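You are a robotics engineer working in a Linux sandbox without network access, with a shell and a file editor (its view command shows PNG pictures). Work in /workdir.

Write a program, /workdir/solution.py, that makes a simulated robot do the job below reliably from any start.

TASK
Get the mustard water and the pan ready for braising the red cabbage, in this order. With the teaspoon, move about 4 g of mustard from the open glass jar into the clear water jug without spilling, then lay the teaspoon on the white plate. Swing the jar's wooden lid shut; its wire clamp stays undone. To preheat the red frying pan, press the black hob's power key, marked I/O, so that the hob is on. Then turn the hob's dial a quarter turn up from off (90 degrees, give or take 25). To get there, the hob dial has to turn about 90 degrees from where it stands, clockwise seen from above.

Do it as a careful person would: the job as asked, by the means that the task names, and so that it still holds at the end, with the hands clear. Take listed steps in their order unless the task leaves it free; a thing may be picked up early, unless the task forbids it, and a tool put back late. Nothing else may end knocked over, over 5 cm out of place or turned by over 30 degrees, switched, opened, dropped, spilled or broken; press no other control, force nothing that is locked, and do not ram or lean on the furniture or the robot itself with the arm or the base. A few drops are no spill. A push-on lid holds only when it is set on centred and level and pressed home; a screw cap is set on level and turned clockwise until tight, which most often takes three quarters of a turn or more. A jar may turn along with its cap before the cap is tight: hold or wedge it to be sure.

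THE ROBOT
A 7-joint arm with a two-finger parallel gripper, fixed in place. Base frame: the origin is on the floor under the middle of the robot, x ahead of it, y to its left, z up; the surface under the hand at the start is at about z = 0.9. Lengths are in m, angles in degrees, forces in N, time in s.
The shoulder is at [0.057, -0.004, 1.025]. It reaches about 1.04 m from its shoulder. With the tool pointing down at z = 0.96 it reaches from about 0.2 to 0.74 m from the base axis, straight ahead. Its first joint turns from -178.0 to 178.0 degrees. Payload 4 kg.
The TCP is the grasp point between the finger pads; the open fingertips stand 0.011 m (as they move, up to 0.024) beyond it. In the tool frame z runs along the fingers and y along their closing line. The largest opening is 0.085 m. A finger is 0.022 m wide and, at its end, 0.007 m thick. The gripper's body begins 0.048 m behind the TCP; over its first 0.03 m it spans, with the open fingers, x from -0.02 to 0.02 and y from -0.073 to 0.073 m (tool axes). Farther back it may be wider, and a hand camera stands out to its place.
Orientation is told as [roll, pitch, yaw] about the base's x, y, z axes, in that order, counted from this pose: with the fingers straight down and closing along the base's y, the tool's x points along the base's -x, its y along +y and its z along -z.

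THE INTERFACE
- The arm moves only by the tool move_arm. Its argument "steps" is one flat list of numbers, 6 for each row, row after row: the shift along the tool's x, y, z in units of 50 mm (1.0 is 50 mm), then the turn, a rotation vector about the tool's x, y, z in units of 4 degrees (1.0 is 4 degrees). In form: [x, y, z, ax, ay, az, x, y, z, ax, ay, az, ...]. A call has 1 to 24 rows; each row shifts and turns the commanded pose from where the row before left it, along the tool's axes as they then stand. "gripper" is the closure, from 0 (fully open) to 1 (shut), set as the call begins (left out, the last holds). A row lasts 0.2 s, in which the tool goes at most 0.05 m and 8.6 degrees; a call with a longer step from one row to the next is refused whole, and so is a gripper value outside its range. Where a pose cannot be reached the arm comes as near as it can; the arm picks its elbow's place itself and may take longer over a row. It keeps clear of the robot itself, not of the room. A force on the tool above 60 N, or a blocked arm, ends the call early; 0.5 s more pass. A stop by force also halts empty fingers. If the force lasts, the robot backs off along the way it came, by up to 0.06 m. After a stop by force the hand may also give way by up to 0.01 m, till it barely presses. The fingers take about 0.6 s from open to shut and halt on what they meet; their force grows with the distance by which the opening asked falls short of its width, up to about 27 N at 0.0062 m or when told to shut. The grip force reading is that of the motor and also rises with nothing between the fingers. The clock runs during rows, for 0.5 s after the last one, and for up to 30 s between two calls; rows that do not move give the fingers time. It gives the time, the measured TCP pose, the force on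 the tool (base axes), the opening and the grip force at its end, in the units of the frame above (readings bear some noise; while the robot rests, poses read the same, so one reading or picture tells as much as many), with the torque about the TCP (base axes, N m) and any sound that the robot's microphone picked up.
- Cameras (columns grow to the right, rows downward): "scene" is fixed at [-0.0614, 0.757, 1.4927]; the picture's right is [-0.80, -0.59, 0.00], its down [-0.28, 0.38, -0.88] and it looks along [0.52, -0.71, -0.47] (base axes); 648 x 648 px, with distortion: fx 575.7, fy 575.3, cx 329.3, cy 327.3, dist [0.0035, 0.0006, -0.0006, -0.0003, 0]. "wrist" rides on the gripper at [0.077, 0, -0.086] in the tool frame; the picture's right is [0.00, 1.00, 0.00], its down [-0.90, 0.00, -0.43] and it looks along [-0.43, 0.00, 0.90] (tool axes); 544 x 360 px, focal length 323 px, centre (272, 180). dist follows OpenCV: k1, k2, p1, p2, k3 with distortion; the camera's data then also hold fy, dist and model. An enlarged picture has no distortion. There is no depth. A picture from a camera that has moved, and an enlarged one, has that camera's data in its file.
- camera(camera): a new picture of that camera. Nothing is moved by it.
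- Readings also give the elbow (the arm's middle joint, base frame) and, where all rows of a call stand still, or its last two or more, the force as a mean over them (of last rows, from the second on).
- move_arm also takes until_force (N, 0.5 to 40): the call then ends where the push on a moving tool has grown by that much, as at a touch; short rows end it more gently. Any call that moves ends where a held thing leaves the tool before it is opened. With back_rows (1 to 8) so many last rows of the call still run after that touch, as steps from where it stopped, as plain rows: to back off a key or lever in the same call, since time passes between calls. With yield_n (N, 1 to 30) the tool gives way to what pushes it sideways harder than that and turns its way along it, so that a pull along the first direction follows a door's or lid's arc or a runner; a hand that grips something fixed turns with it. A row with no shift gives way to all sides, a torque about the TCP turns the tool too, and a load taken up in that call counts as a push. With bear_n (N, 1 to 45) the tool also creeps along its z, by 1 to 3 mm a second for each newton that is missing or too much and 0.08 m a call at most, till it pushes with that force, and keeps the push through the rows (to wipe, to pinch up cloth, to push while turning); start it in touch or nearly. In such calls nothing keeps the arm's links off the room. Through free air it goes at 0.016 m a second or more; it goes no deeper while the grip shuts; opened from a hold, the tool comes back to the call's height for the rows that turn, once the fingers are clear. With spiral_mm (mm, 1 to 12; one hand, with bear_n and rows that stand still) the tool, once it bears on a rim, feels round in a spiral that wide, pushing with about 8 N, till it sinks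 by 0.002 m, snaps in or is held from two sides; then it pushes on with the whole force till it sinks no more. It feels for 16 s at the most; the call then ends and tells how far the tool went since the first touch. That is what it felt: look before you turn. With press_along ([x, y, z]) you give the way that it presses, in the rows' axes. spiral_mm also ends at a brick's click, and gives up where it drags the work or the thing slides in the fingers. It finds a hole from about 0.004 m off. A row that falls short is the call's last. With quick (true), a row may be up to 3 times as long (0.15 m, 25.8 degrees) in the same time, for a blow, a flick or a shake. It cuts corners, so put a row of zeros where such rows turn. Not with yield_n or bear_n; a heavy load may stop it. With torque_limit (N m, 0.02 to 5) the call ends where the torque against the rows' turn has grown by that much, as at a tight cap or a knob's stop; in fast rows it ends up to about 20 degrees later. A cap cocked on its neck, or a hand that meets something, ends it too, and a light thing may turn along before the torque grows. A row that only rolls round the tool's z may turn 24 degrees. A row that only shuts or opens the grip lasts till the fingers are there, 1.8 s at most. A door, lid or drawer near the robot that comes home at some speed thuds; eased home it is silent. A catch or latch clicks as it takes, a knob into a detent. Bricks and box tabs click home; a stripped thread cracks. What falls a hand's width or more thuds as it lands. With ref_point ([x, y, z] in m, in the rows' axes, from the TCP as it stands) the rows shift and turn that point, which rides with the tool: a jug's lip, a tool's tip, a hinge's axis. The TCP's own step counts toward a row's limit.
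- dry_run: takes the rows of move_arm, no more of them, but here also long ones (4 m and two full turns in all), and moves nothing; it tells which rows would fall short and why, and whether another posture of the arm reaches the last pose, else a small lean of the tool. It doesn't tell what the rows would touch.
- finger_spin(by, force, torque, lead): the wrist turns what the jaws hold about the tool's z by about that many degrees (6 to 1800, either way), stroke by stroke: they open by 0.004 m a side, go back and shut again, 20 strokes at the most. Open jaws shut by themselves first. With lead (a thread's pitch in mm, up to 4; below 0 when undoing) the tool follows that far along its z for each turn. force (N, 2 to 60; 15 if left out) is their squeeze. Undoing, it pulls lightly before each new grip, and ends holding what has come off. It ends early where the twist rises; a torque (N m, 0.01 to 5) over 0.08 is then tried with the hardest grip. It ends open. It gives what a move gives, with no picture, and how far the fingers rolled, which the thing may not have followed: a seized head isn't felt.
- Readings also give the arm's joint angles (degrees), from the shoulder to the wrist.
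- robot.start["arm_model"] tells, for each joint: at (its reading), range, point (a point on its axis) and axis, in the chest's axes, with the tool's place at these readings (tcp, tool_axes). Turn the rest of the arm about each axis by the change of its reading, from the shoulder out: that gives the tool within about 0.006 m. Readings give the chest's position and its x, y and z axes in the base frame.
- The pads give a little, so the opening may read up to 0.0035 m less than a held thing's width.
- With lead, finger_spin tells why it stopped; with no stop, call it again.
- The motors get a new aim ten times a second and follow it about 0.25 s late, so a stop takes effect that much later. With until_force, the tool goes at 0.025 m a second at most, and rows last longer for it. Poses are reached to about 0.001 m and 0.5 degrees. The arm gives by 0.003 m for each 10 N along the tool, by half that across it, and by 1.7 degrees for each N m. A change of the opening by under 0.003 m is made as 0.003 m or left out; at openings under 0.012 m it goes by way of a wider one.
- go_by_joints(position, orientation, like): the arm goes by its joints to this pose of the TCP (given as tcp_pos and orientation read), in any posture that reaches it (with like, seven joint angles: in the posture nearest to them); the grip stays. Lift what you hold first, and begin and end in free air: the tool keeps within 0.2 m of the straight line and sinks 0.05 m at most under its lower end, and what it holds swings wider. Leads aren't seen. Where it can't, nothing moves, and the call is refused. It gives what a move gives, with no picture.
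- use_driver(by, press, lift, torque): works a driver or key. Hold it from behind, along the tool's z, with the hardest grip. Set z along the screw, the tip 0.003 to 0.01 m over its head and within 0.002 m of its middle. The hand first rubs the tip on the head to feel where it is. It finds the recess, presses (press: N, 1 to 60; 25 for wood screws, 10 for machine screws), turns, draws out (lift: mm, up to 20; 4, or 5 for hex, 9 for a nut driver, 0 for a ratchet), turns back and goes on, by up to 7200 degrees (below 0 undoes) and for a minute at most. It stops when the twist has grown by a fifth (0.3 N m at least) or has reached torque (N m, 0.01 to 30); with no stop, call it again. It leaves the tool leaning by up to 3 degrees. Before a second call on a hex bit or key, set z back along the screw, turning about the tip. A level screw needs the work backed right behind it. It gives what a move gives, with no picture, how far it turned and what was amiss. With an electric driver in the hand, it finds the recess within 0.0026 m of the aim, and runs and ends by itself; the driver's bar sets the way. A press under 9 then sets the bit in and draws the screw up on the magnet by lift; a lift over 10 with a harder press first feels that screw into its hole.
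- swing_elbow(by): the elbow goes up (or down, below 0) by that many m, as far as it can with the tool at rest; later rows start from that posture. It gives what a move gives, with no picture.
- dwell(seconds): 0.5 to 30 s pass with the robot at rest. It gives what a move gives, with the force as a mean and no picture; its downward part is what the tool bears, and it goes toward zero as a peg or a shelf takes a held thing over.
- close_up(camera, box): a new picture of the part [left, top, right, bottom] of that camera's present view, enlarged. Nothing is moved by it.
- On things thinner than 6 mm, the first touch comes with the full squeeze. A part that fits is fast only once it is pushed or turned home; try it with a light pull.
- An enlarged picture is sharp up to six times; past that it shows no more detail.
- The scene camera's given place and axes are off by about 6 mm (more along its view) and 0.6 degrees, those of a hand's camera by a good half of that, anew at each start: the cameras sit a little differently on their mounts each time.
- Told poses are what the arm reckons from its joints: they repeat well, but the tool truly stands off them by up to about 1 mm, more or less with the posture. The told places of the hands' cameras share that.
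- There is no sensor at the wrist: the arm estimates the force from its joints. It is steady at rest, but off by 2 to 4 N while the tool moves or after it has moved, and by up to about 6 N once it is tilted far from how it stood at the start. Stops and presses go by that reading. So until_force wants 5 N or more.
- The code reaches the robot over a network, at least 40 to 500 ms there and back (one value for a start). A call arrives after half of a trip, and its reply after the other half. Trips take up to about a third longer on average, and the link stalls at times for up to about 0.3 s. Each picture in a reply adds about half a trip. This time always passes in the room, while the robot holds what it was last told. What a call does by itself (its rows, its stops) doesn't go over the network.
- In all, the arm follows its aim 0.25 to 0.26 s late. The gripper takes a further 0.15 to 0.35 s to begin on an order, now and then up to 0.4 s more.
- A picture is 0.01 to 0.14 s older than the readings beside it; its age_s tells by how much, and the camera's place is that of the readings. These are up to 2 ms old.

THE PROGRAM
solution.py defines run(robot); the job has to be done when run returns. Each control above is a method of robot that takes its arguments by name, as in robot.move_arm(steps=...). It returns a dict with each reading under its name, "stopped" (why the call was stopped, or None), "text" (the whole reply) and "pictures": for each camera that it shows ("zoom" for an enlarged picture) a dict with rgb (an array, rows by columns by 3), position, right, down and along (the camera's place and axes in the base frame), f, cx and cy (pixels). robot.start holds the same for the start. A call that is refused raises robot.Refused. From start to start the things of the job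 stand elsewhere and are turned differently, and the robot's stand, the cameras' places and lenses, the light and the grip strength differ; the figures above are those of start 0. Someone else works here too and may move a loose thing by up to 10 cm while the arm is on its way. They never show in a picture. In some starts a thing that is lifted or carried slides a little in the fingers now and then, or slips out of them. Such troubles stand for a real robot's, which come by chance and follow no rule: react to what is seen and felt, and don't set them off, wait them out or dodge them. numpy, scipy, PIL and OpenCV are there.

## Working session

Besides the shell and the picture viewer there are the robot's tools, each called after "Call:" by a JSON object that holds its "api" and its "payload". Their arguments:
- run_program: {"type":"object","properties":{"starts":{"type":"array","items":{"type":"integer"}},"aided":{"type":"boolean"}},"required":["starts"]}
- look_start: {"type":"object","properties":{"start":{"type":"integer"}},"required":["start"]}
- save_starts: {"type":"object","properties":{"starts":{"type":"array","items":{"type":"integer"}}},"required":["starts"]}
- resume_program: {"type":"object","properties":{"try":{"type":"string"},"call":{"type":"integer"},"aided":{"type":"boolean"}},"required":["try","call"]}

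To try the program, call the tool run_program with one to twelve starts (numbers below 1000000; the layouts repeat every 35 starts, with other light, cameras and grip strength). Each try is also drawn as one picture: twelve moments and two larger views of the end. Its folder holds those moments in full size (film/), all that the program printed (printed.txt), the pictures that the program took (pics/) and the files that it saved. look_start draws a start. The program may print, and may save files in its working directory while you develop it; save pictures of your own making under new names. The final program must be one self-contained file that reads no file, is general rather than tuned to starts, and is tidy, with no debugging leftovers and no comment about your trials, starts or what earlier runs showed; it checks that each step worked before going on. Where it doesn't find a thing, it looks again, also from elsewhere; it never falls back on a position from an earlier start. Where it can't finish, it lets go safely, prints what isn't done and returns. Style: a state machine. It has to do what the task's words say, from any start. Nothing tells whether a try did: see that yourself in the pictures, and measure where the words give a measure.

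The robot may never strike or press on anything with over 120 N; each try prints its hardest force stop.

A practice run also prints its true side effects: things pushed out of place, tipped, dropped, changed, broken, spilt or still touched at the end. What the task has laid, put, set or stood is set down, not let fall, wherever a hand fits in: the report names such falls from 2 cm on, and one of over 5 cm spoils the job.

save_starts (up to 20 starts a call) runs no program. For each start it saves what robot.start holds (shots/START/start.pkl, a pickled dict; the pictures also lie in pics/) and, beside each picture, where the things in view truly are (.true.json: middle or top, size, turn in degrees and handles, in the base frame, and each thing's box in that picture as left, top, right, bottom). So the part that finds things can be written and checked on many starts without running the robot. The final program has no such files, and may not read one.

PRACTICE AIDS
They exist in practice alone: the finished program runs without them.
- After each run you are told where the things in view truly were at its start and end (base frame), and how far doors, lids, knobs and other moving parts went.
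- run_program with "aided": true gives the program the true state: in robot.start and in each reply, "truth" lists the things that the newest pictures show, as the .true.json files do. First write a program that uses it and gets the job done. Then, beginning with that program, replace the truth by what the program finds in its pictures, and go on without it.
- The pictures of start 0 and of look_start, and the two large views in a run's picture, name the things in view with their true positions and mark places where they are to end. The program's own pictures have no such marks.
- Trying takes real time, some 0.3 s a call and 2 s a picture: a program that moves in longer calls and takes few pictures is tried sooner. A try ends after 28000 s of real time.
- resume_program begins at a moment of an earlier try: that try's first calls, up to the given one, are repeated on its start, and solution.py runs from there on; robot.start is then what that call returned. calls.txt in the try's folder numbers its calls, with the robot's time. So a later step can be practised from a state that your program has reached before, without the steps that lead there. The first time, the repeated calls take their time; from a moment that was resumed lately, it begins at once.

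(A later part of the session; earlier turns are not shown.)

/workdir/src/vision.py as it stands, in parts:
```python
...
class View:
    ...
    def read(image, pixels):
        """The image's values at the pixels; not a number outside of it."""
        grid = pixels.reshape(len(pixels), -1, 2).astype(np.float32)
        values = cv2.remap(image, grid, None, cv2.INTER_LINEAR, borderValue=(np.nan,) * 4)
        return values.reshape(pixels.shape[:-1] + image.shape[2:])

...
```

```bash
cd /workdir && python3 - <<'EOF'
import glob,re,numpy as np
E=[]
for r in sorted(glob.glob('/workdir/runs/03*')+glob.glob('/workdir/runs/04[0-5]*')):
    try: log=open(r+'/log.txt').read()
    except: continue
    part=log[log.find('STATE shut_lid'):log.find('STATE check_lid')]
    m=re.findall(r'fit_jar (\S+) \[\s*(\S+)\s+(\S+)\s+\S+\s*\] \S+ err \[\s*(\S+)\s+(\S+?)\s*\]',part); y=re.findall(r'find_open_lid.*\] (\S+)  \(',part)
    if len(m)==2 and y: E.append([float(m[0][3]),float(m[0][4]),float(m[1][3]),float(m[1][4]),float(y[0]),float(m[1][0])])
E=np.array(E); print(len(E)); np.set_printoptions(precision=2,suppress=True)
print('mean',E.mean(0),'std',E.std(0),'min',E.min(0),'max',E.max(0),sep='\n')
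EOF
grep -n "behind\|def shut_lid" src/job.py; sed -n 1,22p src/job.py | head -5; diff <(cat src/base.py src/vision.py src/job.py) final_047.py && echo same; cat dev/summ.py | head -30
```

```text
54
mean
[ 0.13 -0.72  0.06 -0.6  -0.01  0.45]
std
[0.54 0.45 0.51 0.67 0.16 0.05]
min
[-1.3  -1.9  -1.   -2.3  -0.5   0.34]
max
[1.3  0.4  1.3  0.8  0.6  0.56]
284:        """The grip from behind; the farther off the jar is, the flatter it has to be for the arm to reach into it."""
614:    def shut_lid(self):
615:        """Push the lid from behind with the shut fingers, along its arc, till it drops onto the jar."""
618:        def behind(jar, side, angle):
623:        side = max((1, -1), key=lambda side: min(arm.ease(behind(jar, side, angle)) for angle in (142, 25)))
624:        outside = behind(jar, side, 142).shifted(0.04 * jar.R[:, 0])
627:        arm.move(behind(jar, side, 142).shifted(0.04 * jar.R[:, 0]), step=0.02, gripper=1.0)
628:        arm.move(behind(jar, side, 142), step=0.01)
629:        arm.follow([behind(jar, side, angle) for angle in range(137, 24, -4)])


# ---------------------------------------------------------------------------------------------------- finding things

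# How a thing is found: the functions that spot and fit it and the least score that each must give, the point that is
same
import sys,glob,re,collections
for r in sorted(sum((glob.glob('/workdir/runs/'+a+'*') for a in sys.argv[1:]),[]),key=lambda r:(r[14:17],int(r.split('start')[1]))):
    L=open(r+'/log.txt').read().split('\n'); sc=collections.defaultdict(list); er=collections.defaultdict(float); st=[]; g=[]; extra=[]; F=0; cor=[]; gj=0
    for l in L:
        w=l.split()
        if not w: continue
        if w[0]=='STATE': st.append(w[1])
        elif w[0] in('TROUBLE','MOVED','REFUSED','Traceback') and not re.search('shred|dish|heap',l): extra.append(l.strip()[:140])
        elif w[0]=='mustard_in_bowl': g.append('%.1f'%float(w[1]))
        elif w[0]=='dial_angle': g.append('d'+w[1])
        elif w[0]=='go_b': gj+=1
        elif re.match('spot_|fit_|find_',w[0]):
            sc[w[0]].append(float(w[1])); m=re.search(r'err \[([^\]]*)\]',l)
            if m: er[w[0]]=max(er[w[0]],max(abs(float(x)) for x in m.group(1).split()))
            m=re.search(r'corner (\S+)',l)
            if m: cor.append(float(m.group(1)))
    ab=dict(look_around='L',take_spoon='T',turn_spoon='U',flip_spoon='F',level_spoon='V',put_spoon_back='B',reach_jar='R',scoop='S',carry='C',pour='P',lay_spoon='Y',check_plate='y',shut_lid='J',check_lid='j',check_hob='h',press_key='K',turn_dial='D',recover='!',give_up='X')
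    print(r[14:],''.join(ab.get(s,'?') for s in st),' '.join(g),'corner %.0f..%.0f'%(min(cor or [0]),max(cor or [0])),'joints',gj)
    print('   ',' '.join('%s %.2f%s'%(k.replace('spot_','s:').replace('fit_','f:').replace('find_','').replace('_spoon','').replace('_lid',''),min(v),'/%.0f'%er[k] if er[k] else '') for k,v in sc.items()))
    for e in extra: print('     ',e)
```

```bash
cd /workdir && md5sum solution.py final_047.py && ls && ls dev && wc -l src/*.py && cat build.sh
```

```text
94477370ced0b6828b6d6e52e470b8e7  solution.py
94477370ced0b6828b6d6e52e470b8e7  final_047.py
__pycache__
build.sh
dev
final_047.py
pics
runs
shots
solution.py
src
start0
view
a1.py
base_old.py
blobs.pkl
bowls.pkl
burn.py
cage.py
clear.py
dish1.py
e1.py
e2.py
e3.py
e4.py
e5.py
e6.py
e7.py
f1.py
f2.py
f3.py
f4.py
final_check.py
final_check10.py
final_check11.py
final_check2.py
final_check3.py
final_check4.py
final_check5.py
final_check6.py
final_check7.py
final_check8.py
final_check9.py
fobs.pkl
hook.py
kin.py
lib.py
m1.py
m2.py
mont.py
pl.py
rests.pkl
sim.py
src_044
summ.py
t1.py
t10.py
t100.py
t101.py
t102.out
t102.py
t103.pkl
t103.py
t104.py
t105.py
t106.py
t107.out
t107.py
t108.py
t109.out
t109.py
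t11.py
t12.py
t13.py
t14.py
t15.py
t16.py
t17.py
t18.py
t19.py
t2.py
t20.py
t21.py
t3.py
t4.py
t40.py
t41.py
t42.py
t43.py
t44.py
t45.py
t46.py
t47.py
t48.py
t49.py
t5.py
t50.py
t51.py
t52.py
t53.py
t54.py
t55.py
t56.py
t57.py
t58.py
t59.py
t6.py
t60.py
t61.py
t62.py
t63.py
t64.py
t65.py
t66.py
t67.py
t68.py
t69.py
t7.py
t70.py
t71.py
t72.py
t73.py
t74.py
t75.py
t76.py
t77.py
t78.py
t79.py
t8.py
t80.py
t81.py
t82.py
t83.py
t84.py
t85.py
t86.py
t87.py
t88.py
t89.py
t9.py
t90.py
t91.py
t92.py
t93.py
t94.py
vision_old.py
vl.py
x_d.py
x_drain.py
x_dump.py
x_false.py
x_fault.py
x_giveup.py
x_heap.py
x_lid.py
x_lidlook.py
x_loaded.py
x_over.py
x_stuck.py
  351 src/base.py
  700 src/job.py
  517 src/vision.py
 1568 total
#!/bin/sh
cd /workdir && cat src/base.py src/vision.py src/job.py "$@" > solution.py && python -m py_compile solution.py && wc -l solution.py
```

```bash
cd /workdir && cat src/base.py
```

```text
"""Mustard into the water jug, teaspoon onto the plate, jar lid shut, hob on, dial a quarter turn up.

A state machine (class Job) drives the arm. Every thing is found with the wrist camera and is looked at again right
before it is touched. Lengths are in metres and angles in degrees, in the base frame, unless a comment says otherwise.
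"""
from collections import Counter, namedtuple
from itertools import product

import cv2
import numpy as np
from scipy import ndimage
from scipy.spatial.transform import Rotation

MM = 0.001
COUNTER = 0.9


class Trouble(Exception):
    """A step did not go as it should."""


# ---------------------------------------------------------------------------------------------------------- geometry

def vec(*values):
    return np.array(values, float)


UP = vec(0, 0, 1)
ORIGIN = vec(0, 0, 0)


def turn(axis, angle):
    return Rotation.from_euler(axis, angle, degrees=True).as_matrix()


def heading(angle):
    return vec(np.cos(np.radians(angle)), np.sin(np.radians(angle)), 0)


def angle_of(direction):
    return np.degrees(np.arctan2(direction[1], direction[0]))


def wrap(angle):
    return (angle + 180) % 360 - 180


def angle_between(R0, R1):
    return np.degrees(Rotation.from_matrix(R0.T @ R1).magnitude())


def at_height(point, z):
    return vec(point[0], point[1], z)


def apart(a, b):
    """Distance between two points, seen from above."""
    return np.hypot(a[0] - b[0], a[1] - b[1])


def best_of(options):
    """Of some tuples that begin with a score, the one that scores highest."""
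    return max(options, key=lambda option: option[0])


class Pose(namedtuple('Pose', 'p R')):
    """A place and the axes (as columns) of a frame."""

    def __matmul__(self, other):
        return Pose(self.p + self.R @ other.p, self.R @ other.R)

    def inverse(self):
        return Pose(-self.R.T @ self.p, self.R.T)

    def apply(self, points):
        return points @ self.R.T + self.p

    def shifted(self, by):
        return Pose(self.p + by, self.R)

    @property
    def yaw(self):
        """Where the frame's x axis points, seen from above."""
        return angle_of(self.R[:, 0])


def lying(point, yaw, pitch=0):
    """An upright frame whose x axis points to yaw and dips by pitch."""
    return Pose(np.asarray(point, float), turn('z', yaw) @ turn('y', pitch))


def hand(part, point, yaw, lean):
    """The tool pose that has part (tool frame) at point, the fingers leaning toward yaw and the camera above them."""
    R = turn('z', yaw) @ turn('y', -lean) @ turn('x', 180)
    return Pose(point - R @ part, R)


# ----------------------------------------------------------------------------------------------------------- the arm

SHOULDER = vec(0.06, 0, 1.025)
UPPER_ARM, FOREARM, WRIST_TO_TCP = 0.421, 0.314, 0.31
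STRETCH = 0.72                                   # the farthest that the wrist is sent from the shoulder
WRIST_BEND = 110                                 # and the most that it is bent
MAST = (vec(-0.05, 0.17, 1.6), 0.05)             # top and radius of the mast on the robot's stand
MAST_HEAD = [(vec(-0.04, y, 1.52), 0.075) for y in (0.12, 0.21)]    # balls that cover the box on top of it
JOINT_ROOM = vec(25, 15, 25, 12, 25, 12, 25)     # so far from its ends a joint is at ease
TOOL_DOWN = np.diag([-1.0, 1.0, -1.0])
FINGERTIP = vec(0, 0, 0.024)                     # tool frame, fingers nearly shut
LOWER_CORNER = vec(-0.011, 0, 0.024)
LENS = vec(0.077, 0, -0.086)
LENS_TILT = 25.5
TRAVEL_HEIGHT = 1.11                             # here the fingertips pass over all that stands within reach

# Balls (tool frame; radius) that cover the fingers, the gripper, the camera and the last link.
TOOL_BALLS = [((0, 0, 0.01), 0.03), ((0, 0.04, -0.055), 0.04), ((0, -0.04, -0.055), 0.04), ((0, 0, -0.1), 0.06),
              (LENS, 0.045), *(((0, 0, z), 0.048) for z in (-0.15, -0.2, -0.25)), ((0, 0, -0.31), 0.055)]


def bearing(point):
    return angle_of(point - SHOULDER)


def posture(tool):
    """Joint angles that give a tool pose with the elbow up."""
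    span = tool.p - WRIST_TO_TCP * tool.R[:, 2] - SHOULDER
    bend = np.arccos(np.clip((span @ span - UPPER_ARM ** 2 - FOREARM ** 2) / (2 * UPPER_ARM * FOREARM), -1, 1))
    droop = np.arctan2(FOREARM * np.sin(bend), UPPER_ARM + FOREARM * np.cos(bend))
    bend, lift = np.degrees(bend), np.degrees(np.arctan2(np.hypot(*span[:2]), span[2]) - droop)
    forearm = lying(ORIGIN, angle_of(span), lift + bend).R
    a, b, c = Rotation.from_matrix(forearm.T @ tool.R @ turn('z', 180)).as_euler('ZYZ', degrees=True)
    return vec(angle_of(span), lift, 0, bend, -a, b, -c)


def leaned_out(tool, angle):
    """The pose with the fingers pointing more away from the robot."""
    side = turn('z', bearing(tool.p))
    return Pose(tool.p, side @ turn('y', -angle) @ side.T @ tool.R)


def overhead(tool, z):
    """The pose raised to at least z; leaned out and drawn in as far as the wrist and the arm's reach ask for."""
    tool = Pose(at_height(tool.p, max(z, tool.p[2])), tool.R)
    leaned = [leaned_out(tool, angle) for angle in range(0, 45, 4)]
    tool = min(leaned, key=lambda pose: max(posture(pose)[5], WRIST_BEND))
    span = tool.p - WRIST_TO_TCP * tool.R[:, 2] - SHOULDER
    excess = np.hypot(*span[:2]) - np.sqrt(max(STRETCH ** 2 - span[2] ** 2, 0))
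    return tool.shifted(-max(excess, 0) * heading(angle_of(span)))


class Chain:
    """The arm's joints and links, to foresee where a move will take them."""

    def __init__(self, start):
        model = start['arm_model']
        chest = Pose(np.array(start['chest position']), np.array(start['chest axes']).T)
        self.zero = np.array(model['at'])
        self.low, self.high = np.array(model['range']).T
        self.points = chest.apply(np.array(model['point']))
        self.axes = np.array(model['axis']) @ chest.R.T
        self.tool = chest @ Pose(np.array(model['tcp']), np.array(model['tool_axes']).T)

    def place(self, joints):
        """The tool's pose, and a point and the direction of each joint's axis."""
        turns = Rotation.from_rotvec(self.axes * (joints - self.zero)[:, None], degrees=True).as_matrix()
        link, points, axes = Pose(ORIGIN, np.eye(3)), [], []
        for point, axis, R in zip(self.points, self.axes, turns):
            points.append(link.apply(point))
            axes.append(link.R @ axis)
            link = link @ Pose(point - R @ point, R)
        return link @ self.tool, np.array(points), np.array(axes)

    def track(self, joints, poses):
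        """The joint angles at each pose, when the joints always move as little as they can."""
        postures = []
        for pose in poses:
            for _ in range(2):
                tool, points, axes = self.place(joints)
                miss = np.r_[pose.p - tool.p, Rotation.from_matrix(pose.R @ tool.R.T).as_rotvec()]
                J = np.r_[np.cross(axes, tool.p - points).T, axes.T]
                joints = joints + np.degrees(J.T @ np.linalg.solve(J @ J.T + 1e-5 * np.eye(6), miss))
            postures.append(joints)
        return postures

    def ease(self, joints, obstacles=()):
        """Room to the joints' ends and to obstacles (top, radius): 1 is ample, below 0 there is none."""
        tool, points, _ = self.place(joints)
        margins = [(np.minimum(joints - self.low, self.high - joints) / JOINT_ROOM).min() - 0.3, (joints[3] - 18) / 20]
        links = np.vstack([np.linspace(points[1], points[3], 6), np.linspace(points[3], points[5], 6)])
        centres = np.vstack([tool.apply(np.array([ball for ball, _ in TOOL_BALLS])), links])
        radii = np.r_[[radius for _, radius in TOOL_BALLS], np.full(len(links), 0.05)]
        margins.append((links[:, 2].min() - COUNTER - 0.09) / 0.03)
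        for top, radius in [MAST, *obstacles]:
            aside = np.maximum(np.linalg.norm(centres[:, :2] - top[:2], axis=1) - radius, 0)
            margins.append((np.hypot(aside, np.maximum(centres[:, 2] - top[2], 0)) - radii).min() / 0.03)
        for centre, radius in MAST_HEAD:
            margins.append((np.linalg.norm(centres - centre, axis=1) - radius - radii).min() / 0.03)
        return min(1.0, *margins)


def divide(length, step):
    return int(np.ceil(abs(length) / step))


def straight(start, end, step, spin, pivot=ORIGIN):
    """Poses, one to a row, that take the point pivot (tool frame) along a straight line."""
    a, b = start.apply(pivot), end.apply(pivot)
    twist = Rotation.from_matrix(start.R.T @ end.R).as_rotvec()
    rows = max(1, divide(np.linalg.norm(b - a) + np.linalg.norm(twist) * np.linalg.norm(pivot), step),
               divide(np.degrees(np.linalg.norm(twist)), spin))
    shares = np.arange(1, rows + 1) / rows
    axes = [start.R @ Rotation.from_rotvec(twist * share).as_matrix() for share in shares]
    return [Pose(a + (b - a) * share - R @ pivot, R) for share, R in zip(shares, axes)]


def around(start, end, step, spin, pivot, roll):
    """Poses that swing the point pivot around the first joint; roll is the last joint's angle at the start."""
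    def polar(pose, near):
        point = pose.apply(pivot)
        yaw = angle_of(pose.R[:, 1]) + 90
        offset = near + wrap(yaw - bearing(point) - near)
        return vec(apart(point, SHOULDER), bearing(point), point[2], offset), turn('z', -yaw) @ pose.R

    (a, lean_a), (b, lean_b) = polar(start, roll), polar(end, 0)
    twist = Rotation.from_matrix(lean_a.T @ lean_b).as_rotvec()

    def pose_at(share):
        radius, swing, z, offset = a + (b - a) * share
        R = turn('z', swing + offset) @ lean_a @ Rotation.from_rotvec(twist * share).as_matrix()
        return Pose(at_height(SHOULDER + radius * heading(swing), z) - R @ pivot, R)

    probes = [pose_at(share) for share in np.linspace(0, 1, 11)]
    rows = max(max(divide(10 * np.linalg.norm(u.p - v.p), step), divide(10 * angle_between(u.R, v.R), spin), 1)
               for u, v in zip(probes, probes[1:]))
    return [pose_at(row / rows) for row in range(1, rows + 1)]


class Arm:
    """The robot's moves, told as poses in the base frame."""

    ROWS = 24

    def __init__(self, robot):
        self.robot = robot
        self.chain = Chain(robot.start)
        self.hold = None                         # the pose in the tool frame of the teaspoon, while it is held
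        self.hemmed_in = False                   # a move fell short, and the direct ways may be blocked
        self.note(robot.start)

    @property
    def pivot(self):
        return ORIGIN if self.hold is None else self.hold.p

    def note(self, reply):
        R = Rotation.from_euler('xyz', reply['orientation'], degrees=True).as_matrix() @ TOOL_DOWN
        self.pose = Pose(np.array(reply['tcp_pos'], float), R)
        self.width, self.joints, self.stopped = reply['width'], np.array(reply['joint angles']), reply['stopped']

    def steps(self, poses):
        moves = [a.inverse() @ b for a, b in zip([self.pose, *poses], poses)]
        rows = [np.r_[move.p / 0.05, Rotation.from_matrix(move.R).as_rotvec(degrees=True) / 4] for move in moves]
        return np.concatenate(rows).tolist()

    def is_at(self, pose, within, degrees):
        return np.linalg.norm(self.pose.p - pose.p) < within and angle_between(self.pose.R, pose.R) < degrees

    def follow(self, poses, **options):
        """Run through the poses, 0.2 s each."""
        for first in range(0, len(poses), self.ROWS):
            part = poses[first:first + self.ROWS]
            self.note(self.robot.move_arm(steps=self.steps(part), **options))
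            if self.stopped:
                raise Trouble('the arm did not get there: %s' % self.stopped)
            if not self.is_at(part[-1], 8 * MM, 1.8):
                self.hemmed_in = True
                raise Trouble('the arm fell short')

    def move(self, pose, step=0.035, spin=6.5, **options):
        self.follow(straight(self.pose, pose, step, spin, self.pivot) + [pose], **options)

    def lift(self, by, step=0.015):
        self.move(self.pose.shifted(by * UP), step)

    def settle(self, pose):
        """Take out what is left of the error after a move."""
        if not self.is_at(pose, 0.5 * MM, 0.4):
            self.move(pose)

    def ease(self, pose, obstacles=()):
        return self.chain.ease(posture(pose), obstacles)

    def ease_along(self, poses, joints, obstacles=()):
        return min(self.chain.ease(then, obstacles) for then in self.chain.track(joints, poses))

    def way_to(self, pose, step=0.04, spin=6.5):
        return around(self.pose, pose, step, spin, self.pivot, self.joints[6])

    def rise(self, z=TRAVEL_HEIGHT, **options):
        if self.pose.p[2] < z - 5 * MM:
            self.move(overhead(self.pose, z), **options)

    def go_by_joints(self, pose):
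        """Tell whether the joints have a way to the pose, and take it."""
        orientation = Rotation.from_matrix(pose.R @ TOOL_DOWN).as_euler('xyz', degrees=True)
        try:
            self.note(self.robot.go_by_joints(position=pose.p.tolist(), orientation=orientation.tolist(),
                                              like=posture(pose).tolist()))
        except self.robot.Refused:
            return False
        if self.stopped:
            raise Trouble('the arm did not get there: %s' % self.stopped)
        return True

    def unfold(self):
        """Go by the joints to a high pose from which the ways are open."""
        side, z = bearing(self.pose.p), TRAVEL_HEIGHT + 0.1 + np.linalg.norm(self.pivot)
        self.go_by_joints(hand(ORIGIN, at_height(SHOULDER + 0.42 * heading(side), z), side, 10))
        self.hemmed_in = False

    def travel(self, pose):
        """Go over the things and down to pose; by the joints where the direct way would leave the arm ill placed."""
        height = TRAVEL_HEIGHT + max(0, *(-(R @ self.pivot)[2] for R in (self.pose.R, pose.R)))
        self.rise(height)
        if self.hemmed_in:
            self.unfold()
        above = overhead(pose, height)
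        poses = self.way_to(above) + straight(above, pose, 0.03, 6)
        postures = self.chain.track(self.joints, poses)
        if min(map(self.chain.ease, postures)) > -0.1 and np.abs(postures[-1] - posture(pose)).max() < 40:
            self.follow(poses + [pose])
            return
        height = TRAVEL_HEIGHT + 0.05 + np.linalg.norm(self.pivot)
        self.rise(height)
        above = overhead(pose, height)
        if not self.go_by_joints(above):
            self.unfold()
            if not self.go_by_joints(above):
                self.follow(self.way_to(above))
        self.move(pose, step=0.03)

    def touch(self, way, force=6):
        """Go slowly along way until the tool meets something; tell whether it did."""
        poses = straight(self.pose, self.pose.shifted(way), max(2.5 * MM, np.linalg.norm(way) / 23), 1)
        self.note(self.robot.move_arm(steps=self.steps(poses), until_force=force))
        return bool(self.stopped)

    def grip(self, closure, rows=5):
        self.note(self.robot.move_arm(steps=[0.0] * 6 * rows, gripper=closure))

    def wait(self, seconds):
        self.note(self.robot.dwell(seconds=seconds))
```

```bash
cd /workdir && sed -n 1,420p src/job.py
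```

```text
# ---------------------------------------------------------------------------------------------------- finding things

# How a thing is found: the functions that spot and fit it and the least score that each must give, the point that is
# looked at (in the thing's frame), from how far, and how much a close-up takes in.
Kind = namedtuple('Kind', 'spot spotted fit fitted middle distance size')
KINDS = {
    'hob': Kind(spot_panel, 0.55, fit_panel, 0.35, ORIGIN, 0.28, None),
    'jar': Kind(spot_jar, 0.36, fit_jar, 0.2, ORIGIN, 0.25, 0.16),
    'jug': Kind(spot_jug, 0.35, fit_jug, 0.39, ORIGIN, 0.38, None),
    'plate': Kind(spot_plate, 0.52, None, None, ORIGIN, 0.33, None),
    'teaspoon': Kind(spot_spoon, 0.28, fit_spoon, 0.26, SPOON_MIDDLE, 0.33, 0.18),
}
WORKTOP = Area(vec(0.47, 0.05), vec(0.33, 0.72))
NEARBY, STAYED = 0.13, 0.008                     # how far a thing may have been moved; and how far it may seem to have

# Two rounds of looks over the worktop: the camera's distance from the shoulder, its height, its bearings and leans.
ROUNDS = [(0.44, 1.45, [(50, 40), (5, 40), (-40, 40), (-40, 23), (5, 23), (50, 23)]),
          (0.47, 1.38, [(65, 18), (30, 18), (-10, 18), (-50, 18), (-50, 40), (-15, 40), (25, 40), (60, 40)])]


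class Scene:
    """Where the things are, as last seen with the wrist camera."""

    def __init__(self, arm):
        self.arm = arm
        self.mount = self.tint = self.counter = None
        self.places = {}
        self.unsure = set()                      # things that did not show where they were
        self.faint = set()                       # things that had stayed all the same: they show badly from close by

    def shot(self, point=None, size=None):
        """A picture, or a close-up that takes in size around point, with the tool's pose and opening."""
        arm = self.arm
        if size is None:
            return arm.robot.camera(camera='wrist')['pictures']['wrist'], arm.pose, arm.width
        seen = (arm.pose @ self.mount).inverse().apply(point)
        half = PICTURE / PICTURE[1] * np.clip(size / 2 * FOCAL / seen[2], 30, PICTURE[1] / 2)
        centre = np.clip(PICTURE / 2 + FOCAL * seen[:2] / seen[2], half, PICTURE - half)
        corners = np.r_[centre - half, centre + half].round().astype(int).tolist()
        return arm.robot.close_up(camera='wrist', box=corners)['pictures']['zoom'], arm.pose, arm.width

    def past_spoon(self, picture, tool, width):
        view = wrist_view(picture, tool, width, self.mount, self.tint)
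        if self.arm.hold is not None:
            hide_spoon(view, tool @ self.arm.hold)
        return view

    def look(self, point=None, size=None):
        return self.past_spoon(*self.shot(point, size))

    def look_in_hand(self):
        middle = (self.arm.pose @ self.arm.hold).apply(vec(-0.012, 0, 0))
        return wrist_view(*self.shot(middle, 0.08), self.mount, self.tint)

    def survey(self, radius, z, looks):
        """Views of the whole worktop; the first of them also tell how the camera sits and what colours it gives."""
        shots = []
        for side, lean in looks:
            self.arm.travel(hand(LENS, at_height(SHOULDER + radius * heading(side), z), side, lean))
            shots.append(self.shot())
        if self.mount is None:
            pictures = [picture['rgb'] for picture, _, _ in shots]
            self.mount, self.tint = calibrate(pictures), counter_tint(pictures)
        views = [self.past_spoon(*shot) for shot in shots]
        self.counter = bare_counter(views, WORKTOP)
        return views

    def hover(self, point, distance):
        """Bring the camera over a point, as nearly straight above it as the arm's reach allows."""
        focus = LENS + distance * SIGHT
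        if self.arm.hold is not None:
            focus = focus + 0.08 * SIGHT + vec(0, 0.09, 0)
        poses = [hand(focus, point, bearing(point), lean) for lean in np.arange(LENS_TILT - 20, 60, 2)]
        self.arm.travel(max(poses, key=lambda pose: min(self.arm.ease(pose), 0.5)
                            - 0.1 * np.linalg.norm(pose.R @ SIGHT + UP)))

    def spot(self, name, views, area):
        """What looks most like a thing in an area; nothing is sought on top of the hob."""
        if name != 'hob' and 'hob' in self.places:
            area = area._replace(ruled_out=[*area.ruled_out, *self.places['hob'].apply(HOB_TOP)])
        return KINDS[name].spot(views, area)

    def examine(self, name, place):
        """The pose of a thing that is at or near the place, as seen from above; None if it is not there."""
        kind = KINDS[name]
        for _ in range(3):
            point = place.apply(kind.middle)
            self.hover(point, kind.distance)
            view = self.look()
            score, place = self.spot(name, [view], Area(point, NEARBY + np.linalg.norm(kind.middle)))
            if score < kind.spotted:
                return None
            if apart(place.apply(kind.middle), point) < 0.04:
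                break
        if kind.fit:
            rough = place
            score, place = kind.fit(self.look(rough.apply(kind.middle), kind.size) if kind.size else view, rough)
            if score < kind.fitted or apart(place.p, rough.p) > 0.025:
                return None
        if name == 'jar':
            score, place = find_open_lid(view, place)
            if score < 0.25:
                return None
        return place

    def guesses(self, name):
        """Places to look for a thing: where it was, then what looks most like it anywhere on the worktop."""
        if name in self.places:
            yield self.places[name]
        for looks in ROUNDS:
            views, tried = self.survey(*looks), []
            for _ in range(4):
                score, place = self.spot(name, views, WORKTOP._replace(ruled_out=tried))
                if score > 0.7 * KINDS[name].spotted:
                    yield place
                tried.append(place.p)

    def note(self, name, place):
        if name not in self.places or apart(place.p, self.places[name].p) > STAYED:
            self.faint.discard(name)
        elif name in self.unsure:
            self.faint.add(name)
        self.unsure.discard(name)
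        self.places[name] = place
        return place

    def locate(self, name):
        self.faint.discard(name)
        for guess in self.guesses(name):
            place = self.examine(name, guess)
            if place is not None:
                return self.note(name, place)
        raise Trouble('the %s is nowhere to be seen' % name)

    def recall(self, name):
        return self.locate(name) if name in self.unsure else self.places[name]

    def accept(self, name, least, score, place):
        if score >= least:
            return self.note(name, place)
        if name in self.faint:
            return self.places[name]
        self.unsure.add(name)
        raise Trouble('the %s is not where it was' % name)

    def confirm(self, name):
        """A thing's exact pose, as seen from where the hand is right before it gets there."""
        kind, place = KINDS[name], self.places[name]
        return self.accept(name, kind.fitted, *kind.fit(self.look(place.apply(kind.middle), kind.size), place))

    def confirm_spoon(self):
        """The teaspoon's exact pose and how it rests. Far from its last place, a fit may have slid along the handle."""
        kind, place = KINDS['teaspoon'], self.places['teaspoon']
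        score, seen, rest = fit_rest(self.look(place.apply(kind.middle), kind.size), place)
        return self.accept('teaspoon', kind.fitted, score if apart(seen.p, place.p) < STAYED else 0, seen), rest

    def glance(self, name):
        """How far a thing has moved, as seen from where the hand is; a faint sight will do if it has stayed."""
        kind, place = KINDS[name], self.places[name]
        score, seen = kind.spot([self.look()], Area(place.p, NEARBY))
        least = kind.spotted / 2 if apart(seen.p, place.p) < STAYED else kind.spotted
        return apart(self.accept(name, least, score, seen).p, place.p)

    def obstacles(self):
        """The tops and radii of the jug with its handle, the jar with its lid, and the hob with the pan."""
        jug, jar, hob = (self.places[name] for name in ('jug', 'jar', 'hob'))
        return [(jug.p, 0.11), (jar.p + 0.057 * UP, 0.1), (hob.apply(vec(0, 0.15, 0.088)), 0.2)]

    def free_spots(self, start):
        """Points of the counter to which the teaspoon can be carried low from start, and the room around each."""
        points, room = self.counter
        for name, radius in ('jug', 0.11), ('plate', 0.1):
            centre = at_height(self.places[name].p, COUNTER)
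            ways = np.linspace(at_height(start, COUNTER), points, 12)
            passing = np.linalg.norm(ways - centre, axis=-1) - radius
            room = np.where(passing.min(axis=0) > min(apart(start, centre) - radius, 0.08) - 5 * MM,
                            np.minimum(room, passing[-1]), 0)
        return [(point, free) for point, free in zip(points, room) if free > 0.07 and apart(point, start) < 0.3]


# ----------------------------------------------------------------------------------------------------------- the job

# Where the fingertips go to scoop with the teaspoon, to right it and to turn it, in its own frame.
SCOOP_GRIP = vec(-0.0625, 0, MM - BOWL_HEIGHT)
END_GRIP = vec(-0.097, 0, MM - BOWL_HEIGHT)
BALANCE = vec(-0.0525, 0, 2 * MM - BOWL_HEIGHT)
SHORTEST_HOLD = 0.049                            # held nearer to its bowl, the teaspoon does not reach the mustard
AJAR = 0.7                                       # the closure at which the fingers just clear the spoon's handle
GRAMS, TRACE = 4.0, 1.0                          # a spoonful; and what may cling to an emptied teaspoon

# The bowl's way through the jar's narrow mouth: mm ahead of the jar's axis, mm over its rim, and the least pitch.
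OVER_JAR, DIPPED = (0, 35, 38), (4.5, -22, 43)
WAY_OUT = [(4.5, -20, 41), (3, -18, 38), (2, -15, 35), (1.5, -12, 30), (1, -9, 25), (0.5, -6, 20), (0, -3, 15),
           (0, 2, 11), (0, 7, 6)]
# Its way into the jug: mm over the rim, and pitch.
WAY_DOWN = [(35, 0), (12, 20), (-10, 75)]
OVER_JUG = 0.042


def way_of_turn(start, end, step, spin):
    """The poses that take the hand across to where it ends, and those that then turn it."""
    there = Pose(end.p, start.R)
    return straight(start, there, step, spin), around(there, end, step, spin, ORIGIN, posture(start)[6])


def end_grip(spoon):
    return hand(LOWER_CORNER, spoon.apply(END_GRIP), spoon.yaw, 60)


class Job:
    """The state machine: each state is a method that does one step, checks it and returns the next state."""

    PATIENCE = 12                                # so often a state may be entered

    def __init__(self, robot):
        self.arm = Arm(robot)
        self.scene = Scene(self.arm)
        self.troubles = (Trouble, robot.Refused)
        self.visits = Counter()
        self.fall_back = {self.turn_spoon: self.take_spoon, self.flip_spoon: self.take_spoon,
                          self.level_spoon: self.take_spoon, self.scoop: self.reach_jar,
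                          self.press_key: self.check_hob, self.turn_dial: self.check_hob}
        self.yaw = None                          # of the teaspoon in the jar
        self.drain = 31                          # the pitch at which the bowl leaves the mustard: steeper holds less
        self.grams = 0.0                         # of mustard in the teaspoon, as last seen
        self.dial = None                         # how far the dial stands from off
        self.todo = {'mustard': 'the mustard is not in the jug', 'teaspoon': 'the teaspoon is not on the plate',
                     'lid': 'the jar is not shut', 'key': 'the hob is not on', 'dial': 'the dial is not turned up'}

    def run(self):
        state = self.look_around
        while state is not None and self.visits[state] < self.PATIENCE:
            state = self.attempt(state)
        if self.todo:
            self.give_up()
        print('Not done: %s.' % '; '.join(self.todo.values()) if self.todo else 'All done.')

    def attempt(self, state):
        self.visits[state] += 1
        try:
            return state()
        except self.troubles as trouble:
            print('%s: %s' % (state.__name__, trouble))
            return self.recover(state)

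    def recover(self, state):
        """Back out of whatever the hand was at, and tell where to go on."""
        arm = self.arm
        state = self.fall_back.get(state, state)
        if arm.hold is not None and not self.grips_spoon():
            self.scene.places['teaspoon'], arm.hold = self.below_hold(COUNTER + BOWL_HEIGHT), None
            state, self.grams = self.take_spoon, 0.0
        anew = state == self.take_spoon
        try:
            if arm.hold is None:
                arm.grip(max(0.0, 0.8 - arm.width / 0.085))
                arm.rise()
                arm.grip(0.0)
            else:
                if arm.pose.p[2] < TRAVEL_HEIGHT:
                    arm.lift(0.04, step=0.008)
                    arm.wait(2)
                self.check_hold()
        except self.troubles as trouble:
            print('recover: %s' % trouble)
            anew = True
        return self.put_spoon_back if anew and arm.hold is not None else state

    def give_up(self):
        """Set the teaspoon down if it is held, and take the hand out of the way."""
        for _ in range(3):
            if self.arm.hold is not None:
                self.attempt(self.put_spoon_back)
        self.recover(None)

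    # -- handling the teaspoon

    def grips_spoon(self):
        return 0.004 < self.arm.width < 0.012

    def scoop_grip(self, spoon):
        """The grip from behind; the farther off the jar is, the flatter it has to be for the arm to reach into it."""
        lean = np.interp(apart(self.scene.places['jar'].p, SHOULDER), (0.75, 0.81), (60, 70))
        return hand(LOWER_CORNER, spoon.apply(SCOOP_GRIP), spoon.yaw, lean)

    def holding(self, spoon):
        """The tool pose that has the held teaspoon at the given pose."""
        return spoon @ self.arm.hold.inverse()

    def check_hold(self):
        """See how the teaspoon sits in the fingers now; returns the view."""
        arm = self.arm
        if not self.grips_spoon():
            raise Trouble('the teaspoon is not in the fingers')
        view = self.scene.look_in_hand()
        score, hold = fit_held_spoon(view, arm.pose, arm.hold)
        if score < 0.22:
            raise Trouble('the teaspoon does not show in the fingers')
        arm.hold = hold
        return view

    def check_load(self):
        view = self.check_hold()
        self.grams = mustard_in_bowl(view, self.arm.pose @ self.arm.hold)

    def pinch(self, grip):
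        """Feel for the counter with the fingertips on both sides of the handle, and close them just above it."""
        arm = self.arm
        arm.move(grip.shifted(7 * MM * UP), step=0.015, gripper=AJAR)
        arm.touch(-0.015 * UP)
        if abs(arm.pose.p[2] - grip.p[2]) > 6 * MM:
            raise Trouble('the fingertips did not meet the counter')
        arm.lift(2 * MM)
        arm.grip(1.0)
        if not self.grips_spoon():
            raise Trouble('the fingers missed the teaspoon')

    def bring(self, tool):
        """Take the teaspoon to a tool pose; with mustard in it, keep it level and stop above that place."""
        arm, spoon = self.arm, tool @ self.arm.hold
        if self.grams > TRACE:
            way = self.level_way(arm.pose, at_height(spoon.p, JUG_RIM + OVER_JUG), spoon.yaw)
            if arm.ease_along(way, arm.joints) > -0.3:
                arm.follow(way)
                return
        arm.travel(tool)

    def below_hold(self, z):
        """Where the teaspoon comes to lie when it leaves the fingers."""
        spoon = self.arm.pose @ self.arm.hold
        return lying(at_height(spoon.p, z), spoon.yaw)

    def let_go(self, spoon):
        self.arm.grip(AJAR)
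        self.arm.hold = None
        self.scene.note('teaspoon', spoon)
        self.arm.lift(0.03)
        self.arm.rise(gripper=0.0)

    def set_down(self, spoon, height=0.012):
        """Feel the held teaspoon down from a height till it rests at about the given pose, and let go."""
        arm = self.arm
        arm.move(self.holding(spoon.shifted(height * UP)), step=0.01)
        if not arm.touch(-(height + 0.012) * UP, 5) or not self.grips_spoon():
            raise Trouble('the teaspoon was not set down')
        arm.lift(MM)
        self.let_go(self.below_hold(spoon.p[2]))

    # -- plans

    def grips_from_above(self, spoon):
        """The best grips (in the teaspoon's frame) and their worth; they lean away from what stands near."""
        options = []
        for back, lean, roll in product((0, 180), (0, 20, 40), (0, 8, -8, 16, -16)):
            grip = Pose(BALANCE, turn('x', roll)) @ hand(LOWER_CORNER if lean else FINGERTIP, ORIGIN, back, lean)
            ease = min(self.arm.ease(spoon @ grip, self.scene.obstacles()), 0.3)
            if ease > -1 and self.arm.ease(spoon @ grip) > -0.1:
                options.append((2 * ease - lean / 150 - abs(roll) / 25, grip))
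        return sorted(options, key=lambda option: -option[0])[:6]

    def plan_turn(self, spoon):
        """A grip, and where to lay the teaspoon so that it is easy to take, or at least lies in the open."""
        arm, obstacles, balance = self.arm, self.scene.obstacles(), spoon.apply(BALANCE)
        spots = sorted(self.scene.free_spots(balance), key=lambda spot: apart(spot[0], balance) - 2 * min(spot[1], 0.1))
        grips, plans = self.grips_from_above(spoon), []
        if not spots:
            raise Trouble('there is no free spot for the teaspoon')

        def laid(point, room, yaw):
            goal = lying(at_height(point, spoon.p[2]), yaw) @ lying(-BALANCE * vec(1, 0, 0), 0)
            ease = max(arm.ease(self.scoop_grip(goal), obstacles), 0.3 - 3 * abs(apart(point, SHOULDER) - 0.5))
            return min(ease, 0.8) + 10 * min(room, 0.1) - 2 * apart(point, balance), goal

        for by in range(-180, 180, 15):
            gain, goal = best_of(laid(*spot, spoon.yaw + by) for spot in spots[:120:2])
            for worth, grip in grips:
                across, round_about = way_of_turn(spoon @ grip, goal @ grip, 0.06, 12)
                postures = arm.chain.track(posture(spoon @ grip), across + round_about)
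                ease = min(0.3, *map(arm.chain.ease, postures[:len(across)]),
                           *(arm.chain.ease(joints, obstacles) for joints in postures[len(across):]))
                if ease > -0.4:
                    plans.append((gain + worth + 2 * ease - len(round_about) / 100, grip, goal))
        if not plans:
            raise Trouble('the teaspoon lies where the hand cannot get at it')
        return best_of(plans)[1:]

    def plan_flip(self, spoon):
        """Up with the teaspoon's end, half a roll of the hand, and down again while the bowl bears on the counter."""
        def station(yaw, pitch, lean, roll, over=0.0):
            end = lying(at_height(spoon.p, COUNTER + over), yaw, pitch).apply(vec(-0.12, 0, 0))
            return hand(vec(0, 0, 0.012), end, yaw, lean) @ lying(ORIGIN, roll)

        def way(yaw, side):
            poses = straight(self.arm.pose, station(yaw, 52, 65, 0, 0.03), 0.02, 5)
            poses += [station(yaw, 52, 65, side * roll, 0.03) for roll in np.linspace(0, 180, 25)]
            poses += [station(yaw, 52, 65, 180, over) for over in (0.02, 0.01, 0.005)]
            return poses + [station(yaw, 52 - 40 * share, 65 - 30 * share, 180) for share in np.linspace(0, 1, 20)]

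        ways = [way(spoon.yaw + aside, side) for aside in (0, 20, -20, 40, -40) for side in (1, -1)]
        return max(ways, key=lambda way: min(self.arm.ease_along(way, self.arm.joints, self.scene.obstacles()), 0.4))

    def in_jar(self, jar, yaw, ahead, over, pitch):
        return self.holding(lying(jar.p + (ahead * heading(yaw) + over * UP) * MM, yaw, pitch))

    def way_out_of_jar(self, jar, yaw):
        poses = [self.in_jar(jar, yaw, ahead, over, max(pitch, self.drain)) for ahead, over, pitch in WAY_OUT]
        level = self.in_jar(jar, yaw, 0, 32, 0)
        return poses + straight(poses[-1], level, 0.015, 6, self.arm.pivot) + [level]

    def level_way(self, start, point, yaw):
        """A gentle way for the full teaspoon, to a point that is higher than the jug."""
        over = self.holding(lying(point, yaw))
        high = Pose(at_height(start.p, max(start.p[2], over.p[2])), start.R)
        return straight(start, high, 0.01, 5) + around(high, over, 0.018, 3.5, self.arm.pivot, 0) + [over]

    def way_to_jug(self, start, yaw, offset=OVER_JUG * UP):
        return self.level_way(start, lying(self.scene.places['jug'].p, yaw).apply(offset), yaw)
```

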